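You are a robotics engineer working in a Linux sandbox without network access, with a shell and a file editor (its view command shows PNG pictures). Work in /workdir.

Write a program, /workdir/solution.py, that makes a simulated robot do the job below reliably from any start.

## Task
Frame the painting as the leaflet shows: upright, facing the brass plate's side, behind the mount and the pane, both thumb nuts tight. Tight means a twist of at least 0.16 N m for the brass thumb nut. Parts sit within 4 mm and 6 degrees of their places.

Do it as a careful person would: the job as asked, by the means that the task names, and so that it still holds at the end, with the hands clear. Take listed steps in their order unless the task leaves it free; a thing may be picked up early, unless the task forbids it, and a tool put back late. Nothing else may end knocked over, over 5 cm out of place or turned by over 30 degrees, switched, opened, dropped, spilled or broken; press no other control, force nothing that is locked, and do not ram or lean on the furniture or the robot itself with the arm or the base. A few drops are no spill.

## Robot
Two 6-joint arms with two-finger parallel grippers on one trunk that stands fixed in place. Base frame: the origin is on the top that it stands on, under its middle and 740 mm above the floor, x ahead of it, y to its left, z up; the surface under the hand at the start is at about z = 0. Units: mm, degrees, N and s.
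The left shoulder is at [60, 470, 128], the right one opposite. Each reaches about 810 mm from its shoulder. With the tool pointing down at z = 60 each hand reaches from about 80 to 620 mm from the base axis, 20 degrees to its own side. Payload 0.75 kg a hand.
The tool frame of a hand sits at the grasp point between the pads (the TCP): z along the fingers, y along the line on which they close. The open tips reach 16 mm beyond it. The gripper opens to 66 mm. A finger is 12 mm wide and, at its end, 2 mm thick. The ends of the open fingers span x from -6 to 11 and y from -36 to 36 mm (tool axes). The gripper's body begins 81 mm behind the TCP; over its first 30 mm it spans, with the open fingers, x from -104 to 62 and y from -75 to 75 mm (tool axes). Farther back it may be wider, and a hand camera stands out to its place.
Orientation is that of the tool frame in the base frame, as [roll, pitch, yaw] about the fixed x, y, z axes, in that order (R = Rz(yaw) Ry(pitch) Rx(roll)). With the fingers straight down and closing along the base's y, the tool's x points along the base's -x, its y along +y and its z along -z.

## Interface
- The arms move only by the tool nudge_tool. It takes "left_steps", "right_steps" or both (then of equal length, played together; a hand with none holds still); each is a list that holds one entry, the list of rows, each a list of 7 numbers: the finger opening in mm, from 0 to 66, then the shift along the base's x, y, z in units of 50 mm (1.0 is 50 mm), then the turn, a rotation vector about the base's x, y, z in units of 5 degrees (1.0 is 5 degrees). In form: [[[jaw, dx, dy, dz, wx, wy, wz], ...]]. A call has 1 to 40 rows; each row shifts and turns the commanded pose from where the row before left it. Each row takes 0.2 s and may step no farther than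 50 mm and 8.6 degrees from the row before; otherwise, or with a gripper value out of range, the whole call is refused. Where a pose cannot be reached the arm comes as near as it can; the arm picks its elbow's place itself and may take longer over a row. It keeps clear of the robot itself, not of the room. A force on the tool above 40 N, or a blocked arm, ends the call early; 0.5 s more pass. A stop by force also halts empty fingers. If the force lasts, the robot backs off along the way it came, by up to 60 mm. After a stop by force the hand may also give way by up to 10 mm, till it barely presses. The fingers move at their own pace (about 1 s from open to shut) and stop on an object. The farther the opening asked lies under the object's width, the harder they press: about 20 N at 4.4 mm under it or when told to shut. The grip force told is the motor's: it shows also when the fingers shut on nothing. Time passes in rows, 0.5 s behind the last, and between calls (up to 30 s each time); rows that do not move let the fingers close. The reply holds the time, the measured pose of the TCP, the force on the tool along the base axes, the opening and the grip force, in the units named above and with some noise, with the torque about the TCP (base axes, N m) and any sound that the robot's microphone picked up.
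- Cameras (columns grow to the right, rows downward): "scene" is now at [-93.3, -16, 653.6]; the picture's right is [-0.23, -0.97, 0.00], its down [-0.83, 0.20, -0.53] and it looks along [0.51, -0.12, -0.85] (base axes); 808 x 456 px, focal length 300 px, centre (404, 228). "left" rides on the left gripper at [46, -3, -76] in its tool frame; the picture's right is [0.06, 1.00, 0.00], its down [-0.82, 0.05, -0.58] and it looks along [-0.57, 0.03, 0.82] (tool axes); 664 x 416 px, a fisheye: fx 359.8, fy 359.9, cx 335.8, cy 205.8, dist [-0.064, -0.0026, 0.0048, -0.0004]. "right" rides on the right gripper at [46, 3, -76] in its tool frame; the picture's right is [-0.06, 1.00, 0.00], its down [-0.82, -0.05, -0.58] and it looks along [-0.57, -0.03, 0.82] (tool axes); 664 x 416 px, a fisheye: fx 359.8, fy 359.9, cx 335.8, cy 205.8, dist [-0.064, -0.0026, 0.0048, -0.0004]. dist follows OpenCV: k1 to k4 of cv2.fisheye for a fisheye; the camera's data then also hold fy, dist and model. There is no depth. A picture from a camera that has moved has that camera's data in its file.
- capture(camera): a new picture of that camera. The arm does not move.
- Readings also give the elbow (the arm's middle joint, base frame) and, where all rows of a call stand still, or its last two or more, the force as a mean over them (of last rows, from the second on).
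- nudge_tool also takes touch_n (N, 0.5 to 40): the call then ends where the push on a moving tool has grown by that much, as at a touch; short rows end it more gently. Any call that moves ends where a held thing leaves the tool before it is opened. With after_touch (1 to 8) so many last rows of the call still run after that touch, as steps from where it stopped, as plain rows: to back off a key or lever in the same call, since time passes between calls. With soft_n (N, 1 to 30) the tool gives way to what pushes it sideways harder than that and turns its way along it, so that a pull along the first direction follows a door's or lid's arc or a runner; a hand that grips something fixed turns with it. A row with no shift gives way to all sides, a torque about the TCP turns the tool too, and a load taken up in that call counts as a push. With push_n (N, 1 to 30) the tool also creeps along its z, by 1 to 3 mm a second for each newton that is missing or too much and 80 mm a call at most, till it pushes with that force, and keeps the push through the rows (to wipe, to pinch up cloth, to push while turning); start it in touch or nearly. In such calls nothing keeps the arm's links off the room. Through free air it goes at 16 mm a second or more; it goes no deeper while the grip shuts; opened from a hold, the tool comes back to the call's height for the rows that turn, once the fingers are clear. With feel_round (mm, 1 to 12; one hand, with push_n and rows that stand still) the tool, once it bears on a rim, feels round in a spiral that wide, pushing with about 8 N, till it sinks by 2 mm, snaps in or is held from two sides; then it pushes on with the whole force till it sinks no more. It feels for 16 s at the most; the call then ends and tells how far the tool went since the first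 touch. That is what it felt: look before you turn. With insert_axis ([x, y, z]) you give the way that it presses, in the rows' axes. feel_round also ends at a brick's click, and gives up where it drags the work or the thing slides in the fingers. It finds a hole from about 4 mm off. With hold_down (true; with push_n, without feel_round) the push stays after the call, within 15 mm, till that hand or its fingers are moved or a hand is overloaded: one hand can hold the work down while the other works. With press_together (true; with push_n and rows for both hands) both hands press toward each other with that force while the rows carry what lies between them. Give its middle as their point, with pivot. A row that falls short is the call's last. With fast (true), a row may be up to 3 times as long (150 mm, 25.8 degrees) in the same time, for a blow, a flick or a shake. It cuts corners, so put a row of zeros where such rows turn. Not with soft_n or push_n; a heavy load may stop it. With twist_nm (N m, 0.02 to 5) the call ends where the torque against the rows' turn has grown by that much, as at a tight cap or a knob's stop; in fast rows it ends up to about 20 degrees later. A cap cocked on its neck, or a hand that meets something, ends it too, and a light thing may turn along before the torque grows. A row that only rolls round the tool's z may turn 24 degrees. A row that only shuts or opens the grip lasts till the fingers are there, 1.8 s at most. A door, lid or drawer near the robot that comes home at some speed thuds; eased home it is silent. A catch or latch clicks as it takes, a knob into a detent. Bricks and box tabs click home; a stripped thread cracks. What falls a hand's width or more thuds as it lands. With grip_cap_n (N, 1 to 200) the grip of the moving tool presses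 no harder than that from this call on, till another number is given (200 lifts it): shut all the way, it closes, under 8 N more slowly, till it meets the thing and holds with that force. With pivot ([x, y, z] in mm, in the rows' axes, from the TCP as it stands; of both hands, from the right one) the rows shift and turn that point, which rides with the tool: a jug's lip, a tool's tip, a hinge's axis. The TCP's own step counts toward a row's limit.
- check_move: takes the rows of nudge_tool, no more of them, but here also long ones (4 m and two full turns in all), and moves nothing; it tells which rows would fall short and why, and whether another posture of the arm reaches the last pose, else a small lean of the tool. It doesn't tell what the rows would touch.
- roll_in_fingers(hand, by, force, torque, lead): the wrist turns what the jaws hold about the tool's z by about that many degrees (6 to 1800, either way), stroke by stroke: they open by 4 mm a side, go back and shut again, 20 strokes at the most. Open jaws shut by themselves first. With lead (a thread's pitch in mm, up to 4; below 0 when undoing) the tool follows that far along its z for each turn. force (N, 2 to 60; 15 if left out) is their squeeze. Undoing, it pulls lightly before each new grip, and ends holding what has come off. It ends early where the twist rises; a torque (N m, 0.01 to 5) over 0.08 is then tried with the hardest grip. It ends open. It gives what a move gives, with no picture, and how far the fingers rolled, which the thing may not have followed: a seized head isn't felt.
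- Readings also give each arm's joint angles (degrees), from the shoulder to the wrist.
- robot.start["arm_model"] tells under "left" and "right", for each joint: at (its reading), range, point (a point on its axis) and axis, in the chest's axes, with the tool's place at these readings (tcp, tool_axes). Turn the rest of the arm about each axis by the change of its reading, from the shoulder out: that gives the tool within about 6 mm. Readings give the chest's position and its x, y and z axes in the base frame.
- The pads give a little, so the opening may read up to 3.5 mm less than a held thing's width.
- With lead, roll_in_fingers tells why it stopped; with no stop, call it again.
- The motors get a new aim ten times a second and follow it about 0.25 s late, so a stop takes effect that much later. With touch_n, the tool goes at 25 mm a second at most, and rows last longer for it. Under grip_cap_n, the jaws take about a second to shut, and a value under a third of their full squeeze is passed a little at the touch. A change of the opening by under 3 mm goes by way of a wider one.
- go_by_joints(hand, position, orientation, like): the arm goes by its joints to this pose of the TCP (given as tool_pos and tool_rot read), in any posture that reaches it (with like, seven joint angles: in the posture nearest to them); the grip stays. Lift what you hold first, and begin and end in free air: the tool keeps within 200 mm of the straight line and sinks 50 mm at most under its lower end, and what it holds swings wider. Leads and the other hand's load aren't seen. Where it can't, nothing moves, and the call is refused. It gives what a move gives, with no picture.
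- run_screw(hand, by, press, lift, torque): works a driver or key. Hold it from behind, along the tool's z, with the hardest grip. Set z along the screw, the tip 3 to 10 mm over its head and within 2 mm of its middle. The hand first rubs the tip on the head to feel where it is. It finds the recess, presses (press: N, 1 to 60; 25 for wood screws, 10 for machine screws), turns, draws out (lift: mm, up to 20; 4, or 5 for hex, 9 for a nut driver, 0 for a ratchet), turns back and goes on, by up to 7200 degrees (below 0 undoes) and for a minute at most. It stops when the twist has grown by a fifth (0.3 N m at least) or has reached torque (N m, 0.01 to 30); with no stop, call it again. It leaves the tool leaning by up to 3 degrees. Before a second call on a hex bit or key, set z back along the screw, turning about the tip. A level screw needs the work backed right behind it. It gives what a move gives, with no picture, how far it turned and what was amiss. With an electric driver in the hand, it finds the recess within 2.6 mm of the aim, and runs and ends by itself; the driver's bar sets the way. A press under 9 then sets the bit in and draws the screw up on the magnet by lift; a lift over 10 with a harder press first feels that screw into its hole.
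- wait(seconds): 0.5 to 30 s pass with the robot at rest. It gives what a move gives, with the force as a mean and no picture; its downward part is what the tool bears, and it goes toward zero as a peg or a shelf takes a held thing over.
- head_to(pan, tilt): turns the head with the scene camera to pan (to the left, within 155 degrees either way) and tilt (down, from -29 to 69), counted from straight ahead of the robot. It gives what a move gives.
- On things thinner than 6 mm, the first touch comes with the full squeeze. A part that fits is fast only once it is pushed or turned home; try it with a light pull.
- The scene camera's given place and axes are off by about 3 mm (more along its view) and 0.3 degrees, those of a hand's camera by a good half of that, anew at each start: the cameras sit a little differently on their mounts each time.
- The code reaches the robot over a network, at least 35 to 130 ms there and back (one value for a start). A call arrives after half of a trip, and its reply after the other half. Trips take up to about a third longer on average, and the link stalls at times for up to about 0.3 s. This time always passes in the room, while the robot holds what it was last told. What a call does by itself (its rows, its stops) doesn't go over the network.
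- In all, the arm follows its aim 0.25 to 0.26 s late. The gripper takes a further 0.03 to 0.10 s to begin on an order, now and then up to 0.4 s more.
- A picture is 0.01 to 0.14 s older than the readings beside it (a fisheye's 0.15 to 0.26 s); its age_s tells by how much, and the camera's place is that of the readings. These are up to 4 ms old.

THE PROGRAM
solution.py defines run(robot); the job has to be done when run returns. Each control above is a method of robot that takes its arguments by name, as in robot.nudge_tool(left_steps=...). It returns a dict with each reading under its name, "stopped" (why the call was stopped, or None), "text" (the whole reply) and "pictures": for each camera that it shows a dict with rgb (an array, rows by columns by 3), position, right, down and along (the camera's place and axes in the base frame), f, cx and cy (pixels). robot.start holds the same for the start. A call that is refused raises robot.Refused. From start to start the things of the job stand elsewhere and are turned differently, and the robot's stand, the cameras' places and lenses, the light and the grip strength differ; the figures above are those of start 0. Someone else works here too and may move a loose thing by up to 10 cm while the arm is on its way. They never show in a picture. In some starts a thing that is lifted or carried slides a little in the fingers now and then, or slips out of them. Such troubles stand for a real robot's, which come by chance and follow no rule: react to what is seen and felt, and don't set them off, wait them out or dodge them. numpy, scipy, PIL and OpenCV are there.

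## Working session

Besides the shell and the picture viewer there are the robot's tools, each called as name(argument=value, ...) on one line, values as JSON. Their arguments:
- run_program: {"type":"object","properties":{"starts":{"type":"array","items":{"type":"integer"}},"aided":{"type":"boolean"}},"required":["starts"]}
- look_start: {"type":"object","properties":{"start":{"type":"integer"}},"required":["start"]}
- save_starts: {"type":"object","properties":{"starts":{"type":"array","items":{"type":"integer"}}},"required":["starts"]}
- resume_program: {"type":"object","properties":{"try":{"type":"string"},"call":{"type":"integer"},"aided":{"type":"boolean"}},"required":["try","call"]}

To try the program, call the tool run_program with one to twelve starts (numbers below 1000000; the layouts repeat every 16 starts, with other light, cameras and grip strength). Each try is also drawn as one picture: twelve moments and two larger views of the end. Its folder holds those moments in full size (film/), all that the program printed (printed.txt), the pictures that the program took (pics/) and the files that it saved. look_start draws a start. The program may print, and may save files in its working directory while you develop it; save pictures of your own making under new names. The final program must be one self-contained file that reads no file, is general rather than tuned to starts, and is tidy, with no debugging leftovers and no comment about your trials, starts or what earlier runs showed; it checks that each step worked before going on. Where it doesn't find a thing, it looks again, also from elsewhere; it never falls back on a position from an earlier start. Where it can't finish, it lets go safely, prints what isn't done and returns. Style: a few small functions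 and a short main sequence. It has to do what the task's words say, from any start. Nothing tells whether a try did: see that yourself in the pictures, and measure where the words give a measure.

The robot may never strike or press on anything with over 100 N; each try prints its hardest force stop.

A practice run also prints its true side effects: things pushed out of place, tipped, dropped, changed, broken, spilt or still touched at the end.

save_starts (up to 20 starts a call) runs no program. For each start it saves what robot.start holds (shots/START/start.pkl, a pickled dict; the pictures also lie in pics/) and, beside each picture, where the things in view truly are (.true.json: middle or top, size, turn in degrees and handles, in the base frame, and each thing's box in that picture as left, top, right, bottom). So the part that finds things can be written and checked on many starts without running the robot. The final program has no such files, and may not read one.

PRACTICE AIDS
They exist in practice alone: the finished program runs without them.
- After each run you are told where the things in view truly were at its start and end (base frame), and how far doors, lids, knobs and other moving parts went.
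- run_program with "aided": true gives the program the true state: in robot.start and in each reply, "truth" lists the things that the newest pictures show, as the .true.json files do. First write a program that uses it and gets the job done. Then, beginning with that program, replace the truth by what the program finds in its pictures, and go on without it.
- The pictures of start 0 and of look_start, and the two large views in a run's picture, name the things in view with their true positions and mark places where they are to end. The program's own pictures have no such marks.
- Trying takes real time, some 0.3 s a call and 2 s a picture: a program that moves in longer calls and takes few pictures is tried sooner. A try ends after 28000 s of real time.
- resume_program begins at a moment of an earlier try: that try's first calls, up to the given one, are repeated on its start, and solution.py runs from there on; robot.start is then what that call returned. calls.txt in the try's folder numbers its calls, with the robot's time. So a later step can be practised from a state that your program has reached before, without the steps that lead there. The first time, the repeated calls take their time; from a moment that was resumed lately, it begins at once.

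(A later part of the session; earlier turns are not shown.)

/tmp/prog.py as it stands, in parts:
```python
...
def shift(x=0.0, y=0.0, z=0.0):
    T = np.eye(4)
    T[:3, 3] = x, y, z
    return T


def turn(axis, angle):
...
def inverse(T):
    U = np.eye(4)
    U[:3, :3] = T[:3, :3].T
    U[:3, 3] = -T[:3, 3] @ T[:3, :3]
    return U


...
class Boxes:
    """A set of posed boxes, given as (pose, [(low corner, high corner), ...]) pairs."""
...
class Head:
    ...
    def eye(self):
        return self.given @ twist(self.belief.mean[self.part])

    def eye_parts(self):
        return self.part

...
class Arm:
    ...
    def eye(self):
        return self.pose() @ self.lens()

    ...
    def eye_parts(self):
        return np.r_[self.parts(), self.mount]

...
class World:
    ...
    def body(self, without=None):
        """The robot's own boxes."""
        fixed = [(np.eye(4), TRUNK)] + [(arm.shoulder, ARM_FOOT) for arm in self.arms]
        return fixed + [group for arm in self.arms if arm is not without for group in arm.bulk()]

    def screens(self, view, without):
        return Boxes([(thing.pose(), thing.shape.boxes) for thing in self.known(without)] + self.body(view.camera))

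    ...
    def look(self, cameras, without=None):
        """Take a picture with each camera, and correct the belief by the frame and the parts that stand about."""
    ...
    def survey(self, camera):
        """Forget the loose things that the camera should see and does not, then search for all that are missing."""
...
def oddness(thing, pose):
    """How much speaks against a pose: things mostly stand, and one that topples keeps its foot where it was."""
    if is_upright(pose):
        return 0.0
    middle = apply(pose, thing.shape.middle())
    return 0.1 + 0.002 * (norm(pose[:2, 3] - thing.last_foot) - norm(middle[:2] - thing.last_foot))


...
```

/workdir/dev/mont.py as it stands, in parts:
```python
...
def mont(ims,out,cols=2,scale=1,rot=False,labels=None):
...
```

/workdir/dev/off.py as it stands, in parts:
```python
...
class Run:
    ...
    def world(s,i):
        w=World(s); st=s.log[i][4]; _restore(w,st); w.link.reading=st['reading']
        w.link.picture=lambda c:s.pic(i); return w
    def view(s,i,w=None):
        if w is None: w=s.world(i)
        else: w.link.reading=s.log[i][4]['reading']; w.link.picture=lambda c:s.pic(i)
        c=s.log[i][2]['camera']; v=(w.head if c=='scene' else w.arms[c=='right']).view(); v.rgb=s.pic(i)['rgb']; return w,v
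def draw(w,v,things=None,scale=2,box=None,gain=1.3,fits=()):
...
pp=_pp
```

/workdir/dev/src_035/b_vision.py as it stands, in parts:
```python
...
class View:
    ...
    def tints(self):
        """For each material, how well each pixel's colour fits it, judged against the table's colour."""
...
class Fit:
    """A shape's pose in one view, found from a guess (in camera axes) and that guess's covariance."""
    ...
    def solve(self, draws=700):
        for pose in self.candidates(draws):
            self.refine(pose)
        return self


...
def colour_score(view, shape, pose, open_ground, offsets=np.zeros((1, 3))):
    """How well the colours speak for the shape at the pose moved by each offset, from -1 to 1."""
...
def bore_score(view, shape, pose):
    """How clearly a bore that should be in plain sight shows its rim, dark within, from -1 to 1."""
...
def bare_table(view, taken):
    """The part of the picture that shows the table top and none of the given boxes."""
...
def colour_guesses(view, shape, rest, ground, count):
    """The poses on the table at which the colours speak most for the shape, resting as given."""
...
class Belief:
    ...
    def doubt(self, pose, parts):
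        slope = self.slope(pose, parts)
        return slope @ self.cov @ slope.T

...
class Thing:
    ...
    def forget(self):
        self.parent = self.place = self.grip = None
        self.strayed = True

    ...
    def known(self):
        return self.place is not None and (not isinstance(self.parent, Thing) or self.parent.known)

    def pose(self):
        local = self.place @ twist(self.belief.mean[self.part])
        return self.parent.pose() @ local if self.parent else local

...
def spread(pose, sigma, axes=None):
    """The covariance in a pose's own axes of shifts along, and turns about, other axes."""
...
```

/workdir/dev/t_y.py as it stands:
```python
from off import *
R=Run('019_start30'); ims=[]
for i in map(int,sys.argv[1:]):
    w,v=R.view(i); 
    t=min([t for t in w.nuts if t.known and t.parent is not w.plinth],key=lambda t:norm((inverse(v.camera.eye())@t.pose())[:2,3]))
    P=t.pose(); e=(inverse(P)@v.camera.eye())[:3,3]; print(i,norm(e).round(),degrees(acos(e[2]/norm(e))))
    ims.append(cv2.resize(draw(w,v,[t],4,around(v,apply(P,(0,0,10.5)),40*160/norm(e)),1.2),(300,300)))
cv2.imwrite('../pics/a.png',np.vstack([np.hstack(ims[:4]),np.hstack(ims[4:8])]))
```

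View /tmp/m318.png

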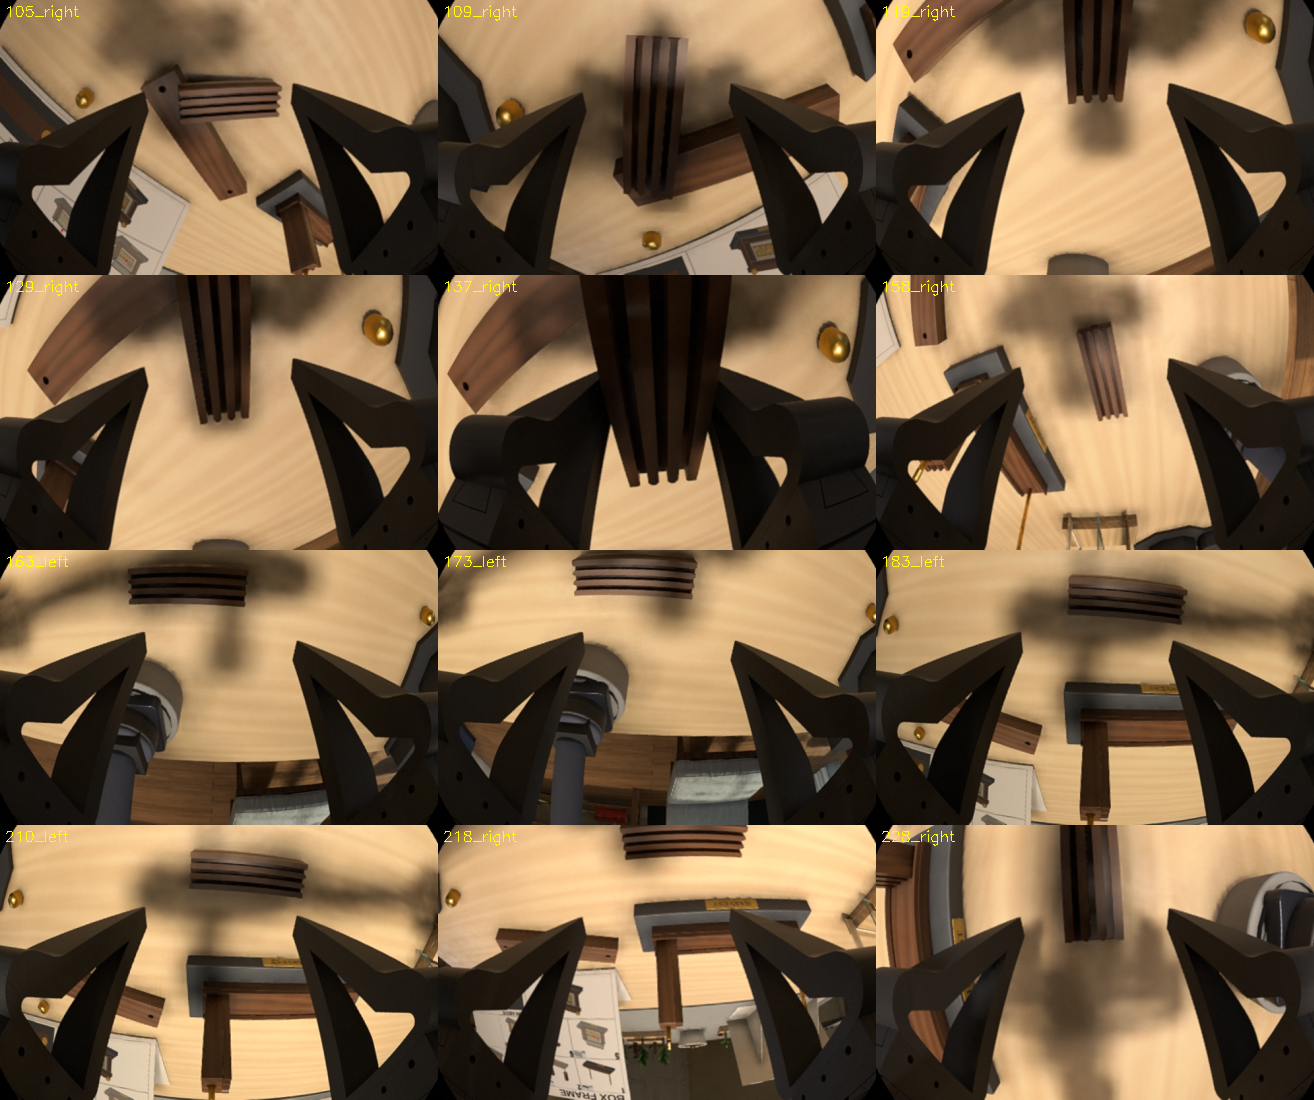

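```bash
cd /workdir && cat > dev/x_sides.py <<'E'


_all_seats = seats
def seats(world):
    return _all_seats(world)[:2]
E
dev/build.sh dev/x_sides.py; cat dev/off.py; grep -n "def colour_guesses" -B45 -A40 src/b_vision.py
```

```text
2036 solution.py
import sys,pickle,glob,json,time; sys.path[:0]=['/tmp','/workdir/dev']
import prog; from prog import *; from prog import _restore,_pp
from mont import mont
def truth(start):
    T=json.load(open(f'/workdir/shots/{start%16}/pics/000_scene.true.json'))['things']; return [(t['name'].split()[-1],tpose(t)) for t in T]
def tpose(t):
    n=t['name'].split()[-1]; x,y,_=t['centre']; P=shift(x,y,t['foot_top_z'][0])@turn('z',t['yaw']+(0 if n=='side' else 90))
    return P@shift({'side':4,'leaflet':-96.5}.get(n,0))
class Run:
    def __init__(s,name):
        s.dir=glob.glob(f'/workdir/runs/{name}')[0]; s.log={e[0]:e for e in pickle.load(open(s.dir+'/log.pkl','rb'))}
        s.startno=int(s.dir.split('start')[1].split('_')[0]); s.start=pickle.load(open('/workdir/shots/0/start.pkl','rb'))
        s.caps=[i for i,e in s.log.items() if e[1]=='capture']
        s.files=[f for f in sorted(glob.glob(s.dir+'/pics/*.png'),key=lambda f:int(f.split('/')[-1].split('_')[0])) if not f.split('/')[-1].startswith('000')][-len(s.caps):]
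    def pic(s,i):
        e=s.log[i]; p=dict(e[3]['pictures'][e[2]['camera']]); p['rgb']=cv2.imread(s.files[s.caps.index(i)])[...,::-1].copy(); return p
    def world(s,i):
        w=World(s); st=s.log[i][4]; _restore(w,st); w.link.reading=st['reading']
        w.link.picture=lambda c:s.pic(i); return w
    def view(s,i,w=None):
        if w is None: w=s.world(i)
        else: w.link.reading=s.log[i][4]['reading']; w.link.picture=lambda c:s.pic(i)
        c=s.log[i][2]['camera']; v=(w.head if c=='scene' else w.arms[c=='right']).view(); v.rgb=s.pic(i)['rgb']; return w,v
def draw(w,v,things=None,scale=2,box=None,gain=1.3,fits=()):
    im=cv2.resize(np.clip(v.rgb[...,::-1]*gain,0,255).astype(np.uint8),None,fx=scale,fy=scale,interpolation=cv2.INTER_CUBIC)
    F=[]
    for t in (w.known() if things is None else things):
        F.append(Fit(v,t.shape,inverse(v.camera.eye())@t.pose(),np.eye(6),w.screens(v,[t])))
    for f in F+list(fits):
        for u in f.edges(f.pose)[0]: cv2.circle(im,tuple(np.rint(((u+.5)*scale-.5)*16).astype(int).tolist()),12,(0,255,0) if f in F else (255,0,255),-1,cv2.LINE_AA,4)
    if box is not None: b=(np.maximum(box,0)*scale).astype(int); im=im[b[1]:b[3],b[0]:b[2]]
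    return im.copy()
def around(v,P,r): u=v.pixels(np.array(P,float)); return np.r_[u-r,u+r]
pp=_pp
205-        left = left[norm(places[left] - places[left[0]], axis=1) > gap]
206-    return items[chosen]
207-
208-
209-def colour_score(view, shape, pose, open_ground, offsets=np.zeros((1, 3))):
210-    """How well the colours speak for the shape at the pose moved by each offset, from -1 to 1."""
211-    total = 0
212-    for tint, points in shape.tints:
213-        pixels = view.pixels(apply(pose, points) + offsets[:, None])
214-        total += ((2 * view.read(view.tints[tint], pixels) - 1) * view.read(open_ground, pixels)).sum(1)
215-    return total / sum(len(points) for _, points in shape.tints)
216-
217-
218-def bore_score(view, shape, pose):
219-    """How clearly a bore that should be in plain sight shows its rim, dark within, from -1 to 1."""
220-    for mouth, radius in shape.bores:
221-        eye = (inverse(pose @ mouth) @ view.camera.eye())[:3, 3]
222-        pixels = view.pixels(apply(pose @ mouth, rings([(radius * k / 10, 0) for k in range(1, 17)], 16)))
223-        if eye[2] > 0.4 * norm(eye) and radius * view.focal[0] > 3 * norm(eye) and view.read(view.free, pixels).all():
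224-            light = np.log(view.read(view.image, pixels).sum(-1) + 20)
225-            steps = (light[3:] - light[:-3]).max(0)
226-            return np.clip((np.percentile(steps, 25) - 0.25) / 0.06, -1, 1)
227-    return 0.0
228-
229-
230-def bare_table(view, taken):
231-    """The part of the picture that shows the table top and none of the given boxes."""
232-    table = cv2.morphologyEx(view.tints["table"].astype(np.uint8), cv2.MORPH_OPEN, np.ones((7, 7), np.uint8))
233-    pixels = np.argwhere(table[::3, ::3])[:, ::-1] * 3
234-    x, y, _ = view.on_plane(pixels, 0).T
235-    ground = np.zeros_like(table)
236-    near = pixels[(x > -200) & (x < 800) & (abs(y) < 700)].astype(np.int32)
237-    if len(near):
238-        cv2.fillConvexPoly(ground, cv2.convexHull(near), 1)
239-    back = inverse(view.camera.eye())
240-    for points in taken.lattices():
241-        points = apply(back, points)
242-        ahead = points[points[:, 2] > 0.25 * norm(points, axis=1)]
243-        if len(ahead):
244-            polygon = cv2.convexHull(np.rint(view.project(ahead)).astype(np.int32))
245-            cv2.fillConvexPoly(ground, polygon, 0)
246-            cv2.polylines(ground, [polygon], True, 0, 2)
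247-    return ground * view.free
248-
249-
250:def colour_guesses(view, shape, rest, ground, count):
251-    """The poses on the table at which the colours speak most for the shape, resting as given."""
252-    if not shape.tints:
253-        return []
254-    tint, points = shape.tints[0]
255-    anchor = points[len(points) // 2]
256-    pixels = np.argwhere((view.tints[tint] > 0.5) & (ground > 0))[:, ::-1]
257-    if not len(pixels):
258-        return []
259-    extent = norm(np.ptp(apply(rest, np.vstack([p for _, p in shape.tints]))[:, :2], axis=0))
260-    step = np.clip(extent / 50, 2.5, 7)
261-    spots = np.unique(np.rint(view.on_plane(pixels, apply(rest, anchor)[2]) / step), axis=0) * step
262-    found = []
263-    for yaw in shape.headings(rest, 4 if extent > 95 else 15):
264-        pose = turn("z", yaw) @ rest
265-        offsets = (spots - apply(pose, anchor)) * (1, 1, 0)
266-        scores = colour_score(view, shape, pose, ground, offsets)
267-        found.append(np.c_[scores, offsets[:, :2], np.full(len(scores), yaw)][scores > -0.2])
268-    found = np.vstack(found)
269-    found = found[np.argsort(-found[:, 0])[:4000]]
270-    heading = np.radians(found[:, 3:])
271-    places = np.c_[found[:, 1:3], np.cos(heading) * extent / 2, np.sin(heading) * extent / 2]
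272-    return [shift(x, y) @ turn("z", yaw) @ rest for _, x, y, yaw in spaced(found, places, 4 * step, count)]
273-
274-
275-# ---------------------------------------------------------------- what the robot believes
276-
277-class Belief:
278-    """A Kalman filter over all small corrections: of the arms, the cameras and the things."""
279-
280-    def __init__(self):
281-        self.mean, self.cov = np.zeros(0), np.zeros((0, 0))
282-
283-    def add(self, sigma):
284-        part = np.arange(len(self.mean), len(self.mean) + len(sigma))
285-        self.mean = np.r_[self.mean, np.zeros(len(sigma))]
286-        self.cov = block_diag(self.cov, np.diag(np.square(sigma)))
287-        return part
288-
289-    def reset(self, part, sigma):
290-        self.mean[part] = self.cov[part] = self.cov[:, part] = 0
```

run_program(starts=[318], aided=true)

```text
start 318: the program ran to its end; ended at 237 s after 110 calls; force stops 0; side effects: none; picture: runs/036_start318/film.png
truly, at the start (base frame, mm): grooved frame side middle [173.0, -84.0, 52.0], turned -5.0 degrees; grooved frame side middle [180.0, -235.0, 52.0], turned 56.0 degrees; wheat field painting middle [164.0, 305.0, 65.0], turned -98.0 degrees; cream window mount middle [273.0, 289.0, 65.0], turned -98.0 degrees; clear pane middle [219.0, 297.0, 65.0], turned -98.0 degrees; frame top rail middle [299.0, -253.0, 11.0], turned 71.0 degrees; brass thumb nut middle [147.0, -367.0, 11.0], turned -129.0 degrees; brass thumb nut middle [357.0, -404.0, 11.0], turned -93.0 degrees; slate plinth middle [280.0, 0.0, 83.0], turned -90.0 degrees; slotted block middle [219.0, 297.0, 15.0], turned -98.0 degrees; leaflet middle [498.0, -391.0, 133.0], turned -91.0 degrees
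truly, at the end (base frame, mm): grooved frame side middle [280.0, 82.0, 88.0], turned 90.0 degrees; grooved frame side middle [280.0, -83.0, 88.0], turned -90.0 degrees; wheat field painting middle [164.0, 305.0, 65.0], turned -98.0 degrees; cream window mount middle [273.0, 289.0, 65.0], turned -98.0 degrees; clear pane middle [219.0, 297.0, 65.0], turned -98.0 degrees; frame top rail middle [299.0, -253.0, 11.0], turned 71.0 degrees; brass thumb nut middle [147.0, -367.0, 11.0], turned -129.0 degrees; brass thumb nut middle [357.0, -404.0, 11.0], turned -93.0 degrees; leaflet middle [498.0, -391.0, 133.0], turned -91.0 degrees; slotted block middle [219.0, 297.0, 15.0], turned -98.0 degrees
The painting is framed.
calls 110 cpu 39 troubles 0
```

```bash
cd /workdir && cat runs/035_start318/pics/158_right.json | head -c 900; echo; grep -n "class Arm" -A62 src/c_robot.py; grep -n "^def side_shape" -A26 src/a_shapes.py; grep -n "^class Shape" -A50 src/a_shapes.py; grep -n "^class View" -A45 src/b_vision.py
```

```text
{"position": [109.6, -167.9, 237.8], "right": [-0.9639, 0.2566, 0.0703], "down": [0.2463, 0.7612, 0.5998], "along": [0.1005, 0.5955, -0.7971], "f": 359.8, "cx": 335.8, "cy": 205.8, "fy": 359.9, "dist": [-0.064, -0.0026, 0.0048, -0.0004], "model": "fisheye", "age_s": 0.245}
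86:class Arm:
87-    """An arm with its hand camera. Poses are true ones: the readings with their errors taken out."""
88-
89-    def __init__(self, name, link, belief):
90-        self.name, self.link, self.belief = name, link, belief
91-        self.side = 1 if name == "left" else -1
92-        self.shoulder = shift(60, 470 * self.side, 128)
93-        self.camera = (shift(46.5, -2.75 * self.side, -76) @ turn("z", -90 - 3.45 * self.side)
94-                       @ turn("x", 35.1) @ turn("z", 180))
95-        self.offsets = belief.add([2, 1, 1, 4, 2, 4])
96-        self.sag = belief.add([0.4, 0.4])
97-        self.play = belief.add(np.zeros(6))
98-        self.foot = belief.add([3, 3, 3, 0.5, 0.5, 0.5])
99-        self.mount = belief.add([1.2, 1.2, 2.5, 0.3, 0.3, 0.3])
100-        belief.update(self.pose, self.parts(), self.pose(), np.eye(6)[:3] / 8)
101-        self.command, self.jaw, self.in_step = self.at_ease(), self.opening(), False
102-
103-    def opening(self):
104-        return self.link.reading[self.name + "_gripper_width"]
105-
106-    def joints(self):
107-        roll, pitch, yaw = self.link.reading[self.name + "_tool_rot"]
108-        place = self.link.reading[self.name + "_tool_pos"] - self.shoulder[:3, 3]
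109-        return joints_for(shift(*place) @ turn("z", yaw) @ turn("y", pitch) @ turn("x", roll))
110-
111-    @staticmethod
112-    def load(q):
113-        """The weight on the shoulder and on the elbow, as shares of their usual ones."""
114-        forearm = sin(radians(q[1] + q[2]))
115-        return np.array([0.95 * sin(radians(q[1] + 11)) + 0.68 * forearm, forearm])
116-
117-    def errors(self, q):
118-        mean = self.belief.mean
119-        return mean[self.offsets] + mean[self.play] + np.r_[0, mean[self.sag] * self.load(q), 0, 0, 0]
120-
121-    def root(self):
122-        return self.shoulder @ twist(self.belief.mean[self.foot])
123-
124-    def frames(self, q=None):
125-        q = self.joints() if q is None else q
126-        return self.root() @ np.array(links(q + self.errors(q)))
127-
128-    def pose(self, q=None):
129-        return self.frames(q)[2]
130-
131-    def parts(self):
132-        return np.r_[self.offsets, self.sag, self.play, self.foot]
133-
134-    def eye(self):
135-        return self.pose() @ self.lens()
136-
137-    def lens(self):
138-        return self.camera @ twist(self.belief.mean[self.mount])
139-
140-    def eye_parts(self):
141-        return np.r_[self.parts(), self.mount]
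142-
143-    def solve(self, pose):
144-        """The joint readings at which the tool has the pose."""
145-        q = joints_for(inverse(self.root()) @ pose)
146-        return q - self.errors(q - self.errors(q))
147-
148-    def bulk(self, q=None, opening=None):
289:def side_shape():
290-    top = SIDE_HEIGHT
291-    ribs = [(-17, -11.6), (-7.2, -2.2), (2.2, 7.2), (11.6, 17)]
292-    shape = Shape([((-8.5, -17, 0), (8.5, 17, top))] + [((-16.5, a, 0), (-8.5, b, top - 3)) for a, b in ribs]
293-                  + [((-16.5, s * 14, 0), (-8.5, s * 17, top)) for s in (1, -1)],
294-                  [((-16.5, -17, 0), (8.5, 17, top))])
295-    for z, along in ((0, (0, 0, top)), (top, (0, 0, -top))):
296-        shape.line((8.5, -17, z), (8.5, 17, z), 9, (-17, 0, 0), along)
297-        shape.circle(np.array([0, 0, z]), 3.9, 10)
298-        for s in (1, -1):
299-            shape.line((-16.5, s * 17, z), (8.5, s * 17, z), 7, (0, -s * 34, 0), along)
300-            shape.line((-16.5, s * 14, z), (-16.5, s * 17, z), 1, (25, 0, 0), along)
301-            shape.line((-16.5, s * 3.7, z), (-16.5, s * 5.7, z), 1, (25, 0, 0), along)
302-        for y in (-GROOVE_PITCH, 0, GROOVE_PITCH):
303-            shape.line((-8.5, y - 2, z), (-8.5, y + 2, z), 1, (17, 0, 0), along)
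304-    for s in (1, -1):
305-        shape.line((8.5, s * 17, 0), (8.5, s * 17, top), 12, (-25, 0, 0), (0, -s * 34, 0))
306-        shape.line((-16.5, s * 17, 0), (-16.5, s * 17, top), 12, (25, 0, 0), (0, -s * 34, 0))
307-        for y, rib in ((2.2, 5), (7.2, -5), (11.6, 5.4)):
308-            shape.line((-16.5, s * y, 0), (-16.5, s * y, top), 4, (0, s * rib, 0), (0, -s * rib, 0))
309-    shape.tints = [("walnut", grid((-14, -4, 6), (-14, 0, 14), (3, 27, 52, 77, 101)))]
310-    shape.grip((-3, 0, top - 19), 34, 58, (0, 180), TILTS)
311-    shape.grip((-4, 0, top - 19), 25, 50, (90, 270), (0, 15), cost=4)
312-    for width, headings in ((34, (0, 180)), (25, (90, 270))):
313-        shape.grip((-4, 0, top - 32), width, width + 24, headings, (55, 65, 75, 90), cost=2)
314-        for z in (20, top / 2, top - 20):
315-            shape.grip((-4, 0, z), width, width + 12, headings, (90, 110), cost=3)
151:class Shape:
152-    """What is known of a part: its bulk, its edges, its colours, how it can rest and where it can be gripped."""
153-
154-    def __init__(self, boxes=(), hull=None, dark=True):
155-        self.boxes = list(boxes)
156-        self.hull = hull or self.boxes
157-        self.dark = dark
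158-        self.edges = np.zeros((0, 4, 3))
159-        self.bars = np.zeros((0, 7))
160-        self.dome = None
161-        self.glass = False
162-        self.tints = []
163-        self.bores = []
164-        self.grips = []
165-        self.rests = [np.eye(4)]
166-        self.tips = np.zeros((1, 3))
167-
168-    def line(self, a, b, count, face=(0, 0, 0), other_face=(0, 0, 0)):
169-        """An edge from a to b; the face vectors lead from it across the faces that meet there."""
170-        a, b = np.array(a, float), np.array(b, float)
171-        along = (b - a) / norm(b - a)
172-        new = [(a + t * (b - a), along, face, other_face) for t in np.arange(1, count + 1) / (count + 1)]
173-        self.edges = np.vstack([self.edges, new])
174-
175-    def outline(self, low, high, counts):
176-        """The twelve edges of a box."""
177-        box = np.array([low, high], float)
178-        for axis, i, j in product(range(3), (0, 1), (0, 1)):
179-            u, v = (axis + 1) % 3, (axis + 2) % 3
180-            ends, faces = box.copy(), np.zeros((2, 3))
181-            ends[:, u], ends[:, v] = box[i, u], box[j, v]
182-            faces[0, u], faces[1, v] = box[1 - i, u] - box[i, u], box[1 - j, v] - box[j, v]
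183-            if counts[axis]:
184-                self.line(*ends, counts[axis], *faces)
185-
186-    def circle(self, centre, radius, count):
187-        for angle in np.arange(count) * 360 / count:
188-            out, along = turn("z", angle)[:3, :2].T
189-            self.edges = np.vstack([self.edges, [(centre + radius * out, along, -radius * out, -radius * out)]])
190-
191-    def bar(self, a, b, radius, count):
192-        along = np.subtract(b, a) / norm(np.subtract(b, a))
193-        self.bars = np.vstack([self.bars, [[*p, *along, radius] for p in np.linspace(a, b, count)]])
194-
195-    def grip(self, point, width, opening, headings, tilts, cost=0.0, axes=np.eye(4)):
196-        for heading, tilt in product(headings, sorted({s * tilt % 360 for tilt in tilts for s in (1, -1)})):
197-            pose = shift(*point) @ axes @ turn("z", heading) @ turn("y", -tilt) @ DOWN @ shift(*-PAD)
198-            self.grips.append(Grip(pose, width, opening, cost))
199-
200-    def middle(self):
201-        return np.mean(self.hull[0], 0)
3:class View:
4-    """One picture with its lens, and the camera that took it."""
5-
6-    def __init__(self, picture, camera):
7-        self.camera = camera
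8-        self.focal = np.array([picture["f"], picture.get("fy", picture["f"])])
9-        self.centre = np.array([picture["cx"], picture["cy"]])
10-        self.lens = picture["dist"] if picture.get("model") == "fisheye" else None
11-        self.image = cv2.GaussianBlur(np.asarray(picture["rgb"], np.float32), (0, 0), 0.7)
12-        self.size = np.array(self.image.shape[1::-1])
13-        self.free = np.zeros(self.image.shape[:2], np.uint8)
14-        self.free[4:-4, 4:-4] = 1
15-
16-    def bend(self, angle):
17-        square = angle * angle
18-        return 1 + square * np.polyval(self.lens[::-1], square)
19-
20-    def project(self, points):
21-        """Pixels of points given in the camera's axes."""
22-        if self.lens is None:
23-            return points[..., :2] / np.maximum(points[..., 2:], 1) * self.focal + self.centre
24-        radius = norm(points[..., :2], axis=-1, keepdims=True) + 1e-9
25-        angle = np.arctan2(radius, points[..., 2:])
26-        return points[..., :2] * angle * self.bend(np.minimum(angle, 1.5)) / radius * self.focal + self.centre
27-
28-    def on_plane(self, pixels, height):
29-        """Where the pixels' rays meet a level plane."""
30-        flat = (pixels - self.centre) / self.focal
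31-        rays = np.c_[flat, np.ones(len(flat))]
32-        if self.lens is not None:
33-            angle = radius = norm(flat, axis=1, keepdims=True) + 1e-9
34-            for _ in range(8):
35-                angle = radius / self.bend(angle)
36-            rays = np.c_[flat / radius * np.sin(angle), np.cos(angle)]
37-        eye = self.camera.eye()
38-        rays = rays @ eye[:3, :3].T
39-        return eye[:3, 3] + rays * (height - eye[2, 3]) / np.minimum(rays[:, 2:], -1e-3)
40-
41-    def pixels(self, points):
42-        return self.project(apply(inverse(self.camera.eye()), points))
43-
44-    def read(self, layer, pixels):
45-        u = np.clip(np.rint(pixels), 0, self.size - 1).astype(int)
46-        return layer[u[..., 1], u[..., 0]]
47-
48-    def cover(self, outline):
```

```bash
cd /workdir && cat > dev/clean.py <<'E'
# emulate views of a clean run with the belief of a logged run of the same start
from off import *
def load(run,name):
    p=json.load(open(f'/workdir/runs/{run}/pics/{name}.json')); p={k:np.array(v) if isinstance(v,list) else v for k,v in p.items()}
    p['rgb']=cv2.imread(f'/workdir/runs/{run}/pics/{name}.png')[...,::-1].copy(); return p
def cam(p):
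    T=np.eye(4); T[:3]=np.c_[p['right'],p['down'],p['along'],p['position']]; T[:3,:3]=Rotation.from_matrix(T[:3,:3]).as_matrix(); return T
def tool(r,n):
    a,b,c=r[n+'_tool_rot']; return shift(*r[n+'_tool_pos'])@turn('z',c)@turn('y',b)@turn('x',a)
def view_of(R,w,run,name):
    p=load(run,name); n=name.split('_')[1]; w.link.picture=lambda c:p
    if n=='scene': v=w.head.view()
    else:
        i=[i for i in R.caps if R.log[i][2]['camera']==n][0]; arm=w.arms[n=='right']
        T0,C0=tool(R.log[i][4]['reading'],n),cam(R.log[i][3]['pictures'][n])
        off=(C0-T0@arm.camera)[:3,3]; C=cam(p); dR=C0[:3,:3]@(T0@arm.camera)[:3,:3].T
        C[:3,3]-=off; C[:3,:3]=dR.T@C[:3,:3]; T=C@inverse(arm.camera)
        w.link.reading=dict(w.link.reading); w.link.reading[n+'_tool_pos']=T[:3,3]; w.link.reading[n+'_tool_rot']=Rotation.from_matrix(T[:3,:3]).as_euler('xyz',degrees=True)
        w.link.reading[n+'_gripper_width']=66; w.link.call=lambda *a,**k:None; v=arm.view()
    v.rgb=p['rgb']; return v
def table(w,view,thing,guesses=None):
    shape=thing.shape
    taken=[(o.pose(),o.shape.hull) for o in w.known([thing])]
    ground=bare_table(view,Boxes(taken+w.body(view.camera))); screens,eye=w.screens(view,[thing]),view.camera.eye(); out=[]
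    for r,rest in enumerate(shape.rests):
        for g in colour_guesses(view,shape,rest,ground,14):
            d=spread(g,(5,5,.5,.1,.1,6))+w.belief.doubt(lambda:inverse(view.camera.eye())@g,view.camera.eye_parts())
            f=Fit(view,shape,inverse(eye)@g,d,screens).solve(400); P=eye@f.pose; c=colour_score(view,shape,P,ground)[0]
            out.append((f.quality+(c+bore_score(view,shape,P))/2-oddness(thing,P),r,f.quality,c,bore_score(view,shape,P),oddness(thing,P),P,f))
    out.sort(key=lambda o:-o[0]); return out,ground
E
cat > dev/t_318.py <<'E'
from clean import *
R=Run('036_start318'); run='035_start318'
heads=[i for i in R.caps if R.log[i][2]['camera']=='scene' and R.log[i-1][1]=='head_to']; print(heads)
ims=[]
for a,b in (('156_scene','158_right'),('167_scene','169_right'),('177_scene','179_right'),('222_scene','224_right')):
    w=R.world(heads[-1]); t=[s for s in w.sides if s.parent is None][0]; t.forget()
    v=view_of(R,w,run,a); w.survey(w.head); print(a,pp(t.pose()),t.last_foot)
    v=view_of(R,w,run,b); w.look([v.camera],t)
    out,g=table(w,v,t)
    for o in out[:3]+[o for o in out if o[1]][:3]: print('  %.2f rest %d q %.2f col %.2f bore %.2f odd %.2f'%o[:6],pp(o[6]))
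    ims.append(draw(w,v,[],2,(250,30,450,260),fits=[out[0][7]])); ims.append(draw(w,v,[],2,(250,30,450,260),fits=[[o for o in out if o[1]][0][7]]))
    ims.append(cv2.resize(np.dstack([v.tints['walnut']*255,g*128,g*0]).astype(np.uint8),None,fx=2,fy=2)[60:520,500:900].copy())
mont(ims[:6],'/tmp/a.png',3)
E
cd dev && python3 t_318.py; sed -n 48,85p ../src/b_vision.py
```

```text
[8, 30, 70]
    def cover(self, outline):
        """Leave out what lies behind an outline given in the camera's axes."""
        dense = np.vstack([np.linspace(a, b, 6) for a, b in zip(outline, np.roll(outline, -1, 0))])
        polygon = [np.rint(self.project(dense)).astype(np.int32)]
        cv2.fillPoly(self.free, polygon, 0)
        cv2.polylines(self.free, polygon, True, 0, 7)

    @cached_property
    def slopes(self):
        """The colour gradients at three scales, coarse to fine."""
        levels = []
        for blur in (3.0, 1.7, 0.8):
            smooth = cv2.GaussianBlur(np.log(self.image + 25), (0, 0), blur) * hypot(blur, 1) / 8
            levels.append(np.dstack([cv2.Sobel(smooth, -1, 1, 0), cv2.Sobel(smooth, -1, 0, 1)]))
        return levels

    @cached_property
    def tints(self):
        """For each material, how well each pixel's colour fits it, judged against the table's colour."""
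        pixels = grid(range(0, self.size[0], 6), range(0, self.size[1], 6))
        x, y, _ = self.on_plane(pixels, 0).T
        bench = (x > 0) & (x < 550) & (abs(y) < 520) & (self.read(self.free, pixels) > 0)
        colours = self.read(self.image, pixels[bench] if bench.sum() > 50 else pixels)
        warmth = colours[:, 0] * 1.5 - colours[:, 2]
        table = np.median(colours[warmth >= np.median(warmth)], 0)
        red, light, blue = np.moveaxis(np.log((self.image + 4) / (table + 4)), -1, 0)
        red, yellow = red - light, light - blue
        grey = expit((-yellow - 0.1) / 0.025)
        glare = 0.7 * expit((light - 0.25) / 0.03)
        return {"walnut": expit((red - 0.06) / 0.025) * expit((-light - 0.3) / 0.08) * expit((0.42 - yellow) / 0.06),
                "brass": np.maximum(expit((yellow - 0.3) / 0.07) * expit((light + 2) / 0.1), glare),
                "slate": grey * expit((-light - 0.4) / 0.06) * expit((light + 1.4) / 0.1),
                "paper": grey * expit((light + 0.6) / 0.08),
                "cream": expit((-yellow - 0.04) / 0.015) * expit((light + 0.8) / 0.08),
                "glass": expit((0.6 * yellow - red - 0.04) / 0.012) * expit((-red - 0.02) / 0.012)
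                * expit((light + 0.9) / 0.08),
                "table": (abs(red) < 0.06) & (abs(yellow) < 0.09) & (light > -0.9)}
Traceback (most recent call last):
  File "/workdir/dev/t_318.py", line 7, in <module>
    v=view_of(R,w,run,a); w.survey(w.head); print(a,pp(t.pose()),t.last_foot)
                                                       ~~~~~~^^
  File "/tmp/prog.py", line 772, in pose
    local = self.place @ twist(self.belief.mean[self.part])
            ~~~~~~~~~~~^~~~~~~~~~~~~~~~~~~~~~~~~~~~~~~~~~~~
ValueError: matmul: Input operand 0 does not have enough dimensions (has 0, gufunc core with signature (n?,k),(k,m?)->(n?,m?) requires 1)
```

View /tmp/a.png

```text
The path /tmp/a.png does not exist. Please provide a valid path.
```

```bash
cd /workdir && grep -n "^class Head" -A28 src/c_robot.py; grep -n "def view" -A16 src/c_robot.py | tail -18; grep -n "^class Thing" -A48 src/b_vision.py; grep -n "TRUNK" src/*.py | head -3
```

```text
65:class Head:
66-    """The scene camera."""
67-
68-    def __init__(self, link, belief):
69-        self.link, self.belief = link, belief
70-        self.part = belief.add([3, 3, 6, 0.3, 0.3, 0.3])
71-        self.given = np.eye(4)
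72-
73-    def eye(self):
74-        return self.given @ twist(self.belief.mean[self.part])
75-
76-    def eye_parts(self):
77-        return self.part
78-
79-    def view(self):
80-        picture = self.link.picture("scene")
81-        u, _, v = np.linalg.svd(np.transpose([picture[axis] for axis in ("right", "down", "along")]))
82-        self.given[:3] = np.c_[u @ v, picture["position"]]
83-        return View(picture, self)
84-
85-
86-class Arm:
87-    """An arm with its hand camera. Poses are true ones: the readings with their errors taken out."""
88-
89-    def __init__(self, name, link, belief):
90-        self.name, self.link, self.belief = name, link, belief
91-        self.side = 1 if name == "left" else -1
92-        self.shoulder = shift(60, 470 * self.side, 128)
93-        self.camera = (shift(46.5, -2.75 * self.side, -76) @ turn("z", -90 - 3.45 * self.side)
162-
163:    def viewpoint(self, target, distance, tilt, roll, swing=0):
164-        """A tool pose from which the hand's camera sees the target between the fingers."""
165-        attitude = turn("z", self.bearing(target) + swing) @ turn("y", -tilt) @ DOWN @ turn("z", roll)
166-        return shift(*target) @ attitude @ shift(*-self.camera[:3, 3] - distance * turn("y", -25)[:3, 2])
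167-
168-    def lag(self, q, direction):
169-        """How far weight and friction leave each joint from its command after a turn in the direction."""
170-        shoulder, elbow = self.load(q)
171-        friction = np.array([0.1, 0.1 + 0.85 * max(shoulder, 0.2), 0.4, 0.09, 0.12, 0.1])
172-        return np.array([0, 1.15 * shoulder, 0.5 * elbow, 0, 0, 0]) - direction * friction
173-
174-    def at_ease(self):
175-        """The command under which the arm stays where it is and presses on nothing."""
176-        return self.joints() - self.lag(self.joints(), 0)
177-
178-    def rows_to(self, command, stride):
179-        """Rows that carry the command on along a straight line in joint space."""
323:class Thing:
324-    """A part whose pose is known relative to its parent: the table (None), an arm or another thing."""
325-
326-    def __init__(self, name, shape, belief):
327-        self.name, self.shape, self.belief = name, shape, belief
328-        self.part = belief.add(np.ones(6))
329-        self.parent = self.place = self.grip = self.last_foot = None
330-        self.strayed = False
331-
332-    def forget(self):
333-        self.parent = self.place = self.grip = None
334-        self.strayed = True
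335-
336-    @property
337-    def known(self):
338-        return self.place is not None and (not isinstance(self.parent, Thing) or self.parent.known)
339-
340-    def pose(self):
341-        local = self.place @ twist(self.belief.mean[self.part])
342-        return self.parent.pose() @ local if self.parent else local
343-
344-    def middle(self):
345-        return apply(self.pose(), self.shape.middle())
346-
347-    def on_table(self):
348-        spot, rest = self.shape.resting(self.pose())
349-        return spot @ rest
350-
351-    def parts(self):
352-        return np.r_[self.part, self.parent.parts()] if self.parent else self.part
353-
354-    def put(self, pose, sigma, parent=None, axes=None):
355-        """Believe it at the pose; the sigmas count along the given axes, by default the base's."""
356-        self.parent, self.place = parent, inverse(parent.pose()) @ pose if parent else pose
357-        self.last_foot = pose[:2, 3]
358-        self.belief.reset(self.part, np.zeros(6))
359-        self.belief.blur(self.part, spread(pose, sigma, axes))
360-
361-
362-def spread(pose, sigma, axes=None):
363-    """The covariance in a pose's own axes of shifts along, and turns about, other axes."""
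364-    T = inverse(pose) @ (shift(*pose[:3, 3]) if axes is None else axes)
365-    R = T[:3, :3]
366-    carry = np.block([[R, np.radians(np.cross(T[:3, 3], R.T).T)], [np.zeros((3, 3)), R]])
367-    return carry @ np.diag(np.square(sigma)) @ carry.T
368-
369-
src/c_robot.py:9:TRUNK = [((-55, -55, 0), (55, 55, 15)), ((-70, -35, 15), (35, 35, 130)), ((-130, -40, 130), (0, 40, 400))]
src/d_world.py:40:        fixed = [(np.eye(4), TRUNK)] + [(arm.shoulder, ARM_FOOT) for arm in self.arms]
```

```bash
cd /workdir/dev && cat > /tmp/t1.py <<'E'
from clean import *
R=Run('036_start318'); run='035_start318'
w=R.world(70); print([(t.name,t.known and pp(t.pose()),t.parent and t.parent.name) for t in w.sides]); t=[s for s in w.sides if s.parent is None][0]; t.forget()
v=view_of(R,w,run,'156_scene'); out,g=table(w,v,t)
for o in out[:5]: print('  %.2f rest %d q %.2f col %.2f bore %.2f odd %.2f'%o[:6],pp(o[6]))
mont([draw(w,v,None,2,(300,200,620,400),fits=[o[7] for o in out[:1]]),cv2.resize(np.dstack([v.tints['walnut']*255,g*128,g*0]).astype(np.uint8),None,fx=2,fy=2)[400:800,600:1240].copy()],'/tmp/a.png',2)
E
cp /tmp/t1.py t_y.py; python3 t_y.py
```

```text
[('side', '[275.4 -87.0 36.2 | -0.0 -0.1 -90.1]', 'plinth'), ('side', '[171.7 -84.0 -0.2 | 0.0 0.0 -4.5]', None)]Traceback (most recent call last):
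  File "/workdir/dev/t_y.py", line 4, in <module>
    v=view_of(R,w,run,'156_scene'); out,g=table(w,v,t)
                                          ~~~~~^^^^^^^
  File "/workdir/dev/clean.py", line 29, in table
    out.append((f.quality+(c+bore_score(view,shape,P))/2-oddness(thing,P),r,f.quality,c,bore_score(view,shape,P),oddness(thing,P),P,f))
                                                         ~~~~~~~^^^^^^^^^
  File "/tmp/prog.py", line 1222, in oddness
    return 0.1 + 0.002 * (norm(pose[:2, 3] - thing.last_foot) - norm(middle[:2] - thing.last_foot))
                               ~~~~~~~~~~~~^~~~~~~~~~~~~~~~~
TypeError: unsupported operand type(s) for -: 'float' and 'NoneType'
```

View /tmp/a.png

```text
The path /tmp/a.png does not exist. Please provide a valid path.
```

```bash
cd /workdir/dev && sed -i 's/t.forget()$/t.forget(); t.last_foot=np.array([130.,-20])/' t_318.py && python3 t_318.py
```

```text
[8, 30, 70]
156_scene [131.9 -6.5 16.5 | -164.5 -90.0 -107.2] [132.94  -6.56]
  1.10 rest 0 q 0.36 col 0.48 bore 1.00 odd 0.00 [128.8 -84.0 0.1 | -0.0 0.1 -1.7]
  1.09 rest 0 q 0.34 col 0.48 bore 1.00 odd 0.00 [128.9 -83.7 0.1 | 0.0 0.1 -0.8]
  1.06 rest 3 q 0.79 col 0.53 bore 0.00 odd -0.00 [131.1 -7.0 8.3 | 122.0 90.0 30.6]
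  1.06 rest 3 q 0.79 col 0.53 bore 0.00 odd -0.00 [131.1 -7.0 8.3 | 122.0 90.0 30.6]
  1.05 rest 3 q 0.78 col 0.53 bore 0.00 odd -0.00 [131.1 -7.1 8.3 | 118.7 90.0 27.2]
  1.03 rest 3 q 0.76 col 0.53 bore 0.00 odd -0.00 [131.2 -7.1 8.3 | 141.8 90.0 50.3]
167_scene [131.4 -6.5 16.5 | -162.6 -90.0 -108.8] [132.16  -6.52]
  1.13 rest 0 q 0.37 col 0.52 bore 1.00 odd 0.00 [128.5 -84.6 0.1 | -0.0 0.0 -1.5]
  1.12 rest 0 q 0.36 col 0.52 bore 1.00 odd 0.00 [128.7 -81.6 -0.0 | 0.0 0.0 -1.2]
  1.08 rest 3 q 0.81 col 0.53 bore 0.00 odd -0.00 [131.1 -7.1 8.4 | -135.2 90.0 133.3]
  1.08 rest 3 q 0.81 col 0.53 bore 0.00 odd -0.00 [131.1 -7.1 8.4 | -135.2 90.0 133.3]
  1.05 rest 3 q 0.79 col 0.53 bore 0.00 odd -0.00 [131.1 -7.1 8.3 | -103.1 90.0 165.4]
  1.04 rest 3 q 0.77 col 0.53 bore 0.00 odd -0.00 [131.1 -7.2 8.4 | -158.1 90.0 110.4]
177_scene [131.4 -6.5 16.5 | -163.1 -90.0 -108.3] [132.18  -6.53]
  1.10 rest 3 q 0.81 col 0.57 bore 0.00 odd -0.00 [131.0 -7.1 8.4 | -111.7 90.0 156.8]
  1.09 rest 0 q 0.35 col 0.47 bore 1.00 odd 0.00 [128.5 -84.2 -0.0 | 0.0 -0.0 -1.3]
  1.06 rest 0 q 0.32 col 0.48 bore 1.00 odd 0.00 [129.4 -81.1 -0.1 | 0.0 -0.0 1.8]
  1.10 rest 3 q 0.81 col 0.57 bore 0.00 odd -0.00 [131.0 -7.1 8.4 | -111.7 90.0 156.8]
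  1.04 rest 3 q 0.75 col 0.57 bore 0.00 odd -0.00 [131.0 -7.1 8.4 | -98.7 90.0 169.8]
  1.04 rest 3 q 0.75 col 0.57 bore 0.00 odd -0.00 [131.0 -7.1 8.4 | -108.6 90.0 159.9]
222_scene [131.4 -6.5 16.5 | -162.4 -90.0 -109.0] [132.16  -6.52]
  1.13 rest 0 q 0.37 col 0.52 bore 1.00 odd 0.00 [128.2 -84.4 -0.0 | -0.0 -0.1 -0.9]
  1.12 rest 3 q 0.81 col 0.63 bore 0.00 odd -0.00 [131.1 -7.1 8.3 | -105.6 90.0 162.9]
  1.11 rest 3 q 0.79 col 0.63 bore 0.00 odd -0.00 [131.1 -7.0 8.3 | -95.4 90.0 173.1]
  1.12 rest 3 q 0.81 col 0.63 bore 0.00 odd -0.00 [131.1 -7.1 8.3 | -105.6 90.0 162.9]
  1.11 rest 3 q 0.79 col 0.63 bore 0.00 odd -0.00 [131.1 -7.0 8.3 | -95.4 90.0 173.1]
  1.10 rest 3 q 0.79 col 0.63 bore 0.00 odd -0.00 [131.1 -7.1 8.4 | -127.1 90.0 141.4]
```

View /tmp/a.png

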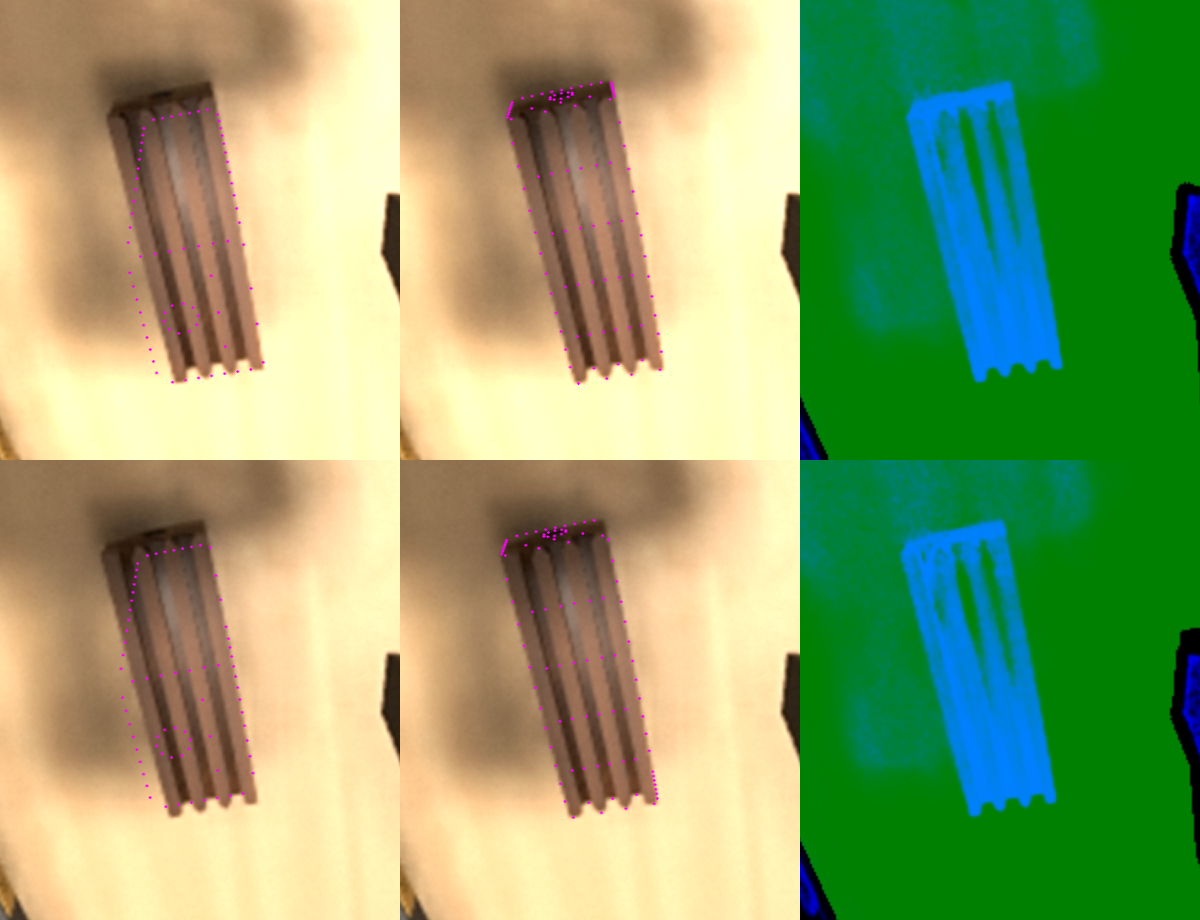

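```bash
cd /workdir/dev && cat t_ident.py t_nutid.py; ls ../runs | grep -E '^02[0-8]' | tr '\n' ' '
```

```text
from off import *
import re
for d in sorted(glob.glob('/workdir/runs/'+sys.argv[1])):
    name=d.split('/')[-1]; R=Run(name); out=[]
    for l in open(d+'/trace.txt'):
        m=re.match(r'(\d+) +\> pick +\w+ (side|thumb nut)(\d+)',l)
        if not m: continue
        c=[i for i in R.caps if i>int(m[1])]
        if not c or R.log[c[0]][2]['camera']=='scene': continue
        w,v=R.view(c[0]); t=w.things[int(m[3])]
        if not t.known or t.parent: continue
        t.last_foot=t.pose()[:2,3]
        T=min([x for x in R.log[c[0]][3]['truth'] if x['name'].split()[-1]==t.name.split()[-1]],key=lambda x:norm(x['centre'][:2]-t.pose()[:2,3]),default=None)
        S=[]; old=prog.bore_score
        L=S; prog.bore_score=lambda *a:(L.append(old(*a)),L[-1])[1]
        V=Counter(); f=w.identify(v,t,V); how=''; S=np.array(S); V=np.array([V[k] for k in range(len(V))]); how='' if m[2]=='side' else '[m%.2f b%.1f]'%(V[0]+.1-V[1:].max(),S.max())
        if not f: f=w.search(v,t); how='*'
        prog.bore_score=old
        if not f or T is None: out.append(f'{c[0]}:none'); continue
        P=t.pose(); yaw=degrees(atan2(P[1,0],P[0,0])); tilt=degrees(acos(np.clip(P[2,2],-1,1)))
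        bad=abs(tilt-T['tilt'])>20 or (m[2]=='side' and abs((yaw-T['yaw']+180)%360-180)>8)
        out.append('%s%s%.2f/%.1f%s'%(m[2][0],how,f.quality,bore_score(v,t.shape,P),' BAD%d'%c[0] if bad else ''))
    print(name,*out,flush=True)
from off import *
for name,lo in (('017_start30',365),('014_start19',340)):
  R=Run(name); out=[]
  for i in [c for c in R.caps if c>lo and R.log[c][2]['camera']!='scene'][:60]:
    w,v=R.view(i); t=w.things[9]; T=[x for x in R.log[i][3]['truth'] if 'nut' in x['name'] and x['tilt']>20]
    if not t.known or t.parent or not T: continue
    t.last_foot=t.pose()[:2,3]; e=v.camera.eye()[:3,3]-t.pose()[:3,3]
    f=w.identify(v,t); P=t.pose(); tl=degrees(acos(np.clip(P[2,2],-1,1)))
    out.append('%d(d%.0f,a%.0f):%s'%(i,norm(e),degrees(acos(e[2]/norm(e))),'none' if not f else '%.0f/%.0f q%.2f b%.1f%s'%(tl,degrees(atan2(P[1,2],P[0,2])) if 20<tl<160 else 0,f.quality,bore_score(v,t.shape,P),' BAD' if abs(tl-T[0]['tilt'])>10 else '')))
  print(*out,sep='; ')
020_start30 021_start30 022_start30 023_start13 024_start19 025_start101 025_start46 025_start51 025_start52 025_start55 025_start57 026_start200 026_start201 026_start202 026_start203 026_start204 026_start205 026_start206 026_start207 026_start208 026_start209 026_start210 026_start211 027_start212 027_start213 027_start214 027_start215 027_start218 027_start221 027_start222 027_start225 028_start225 
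```

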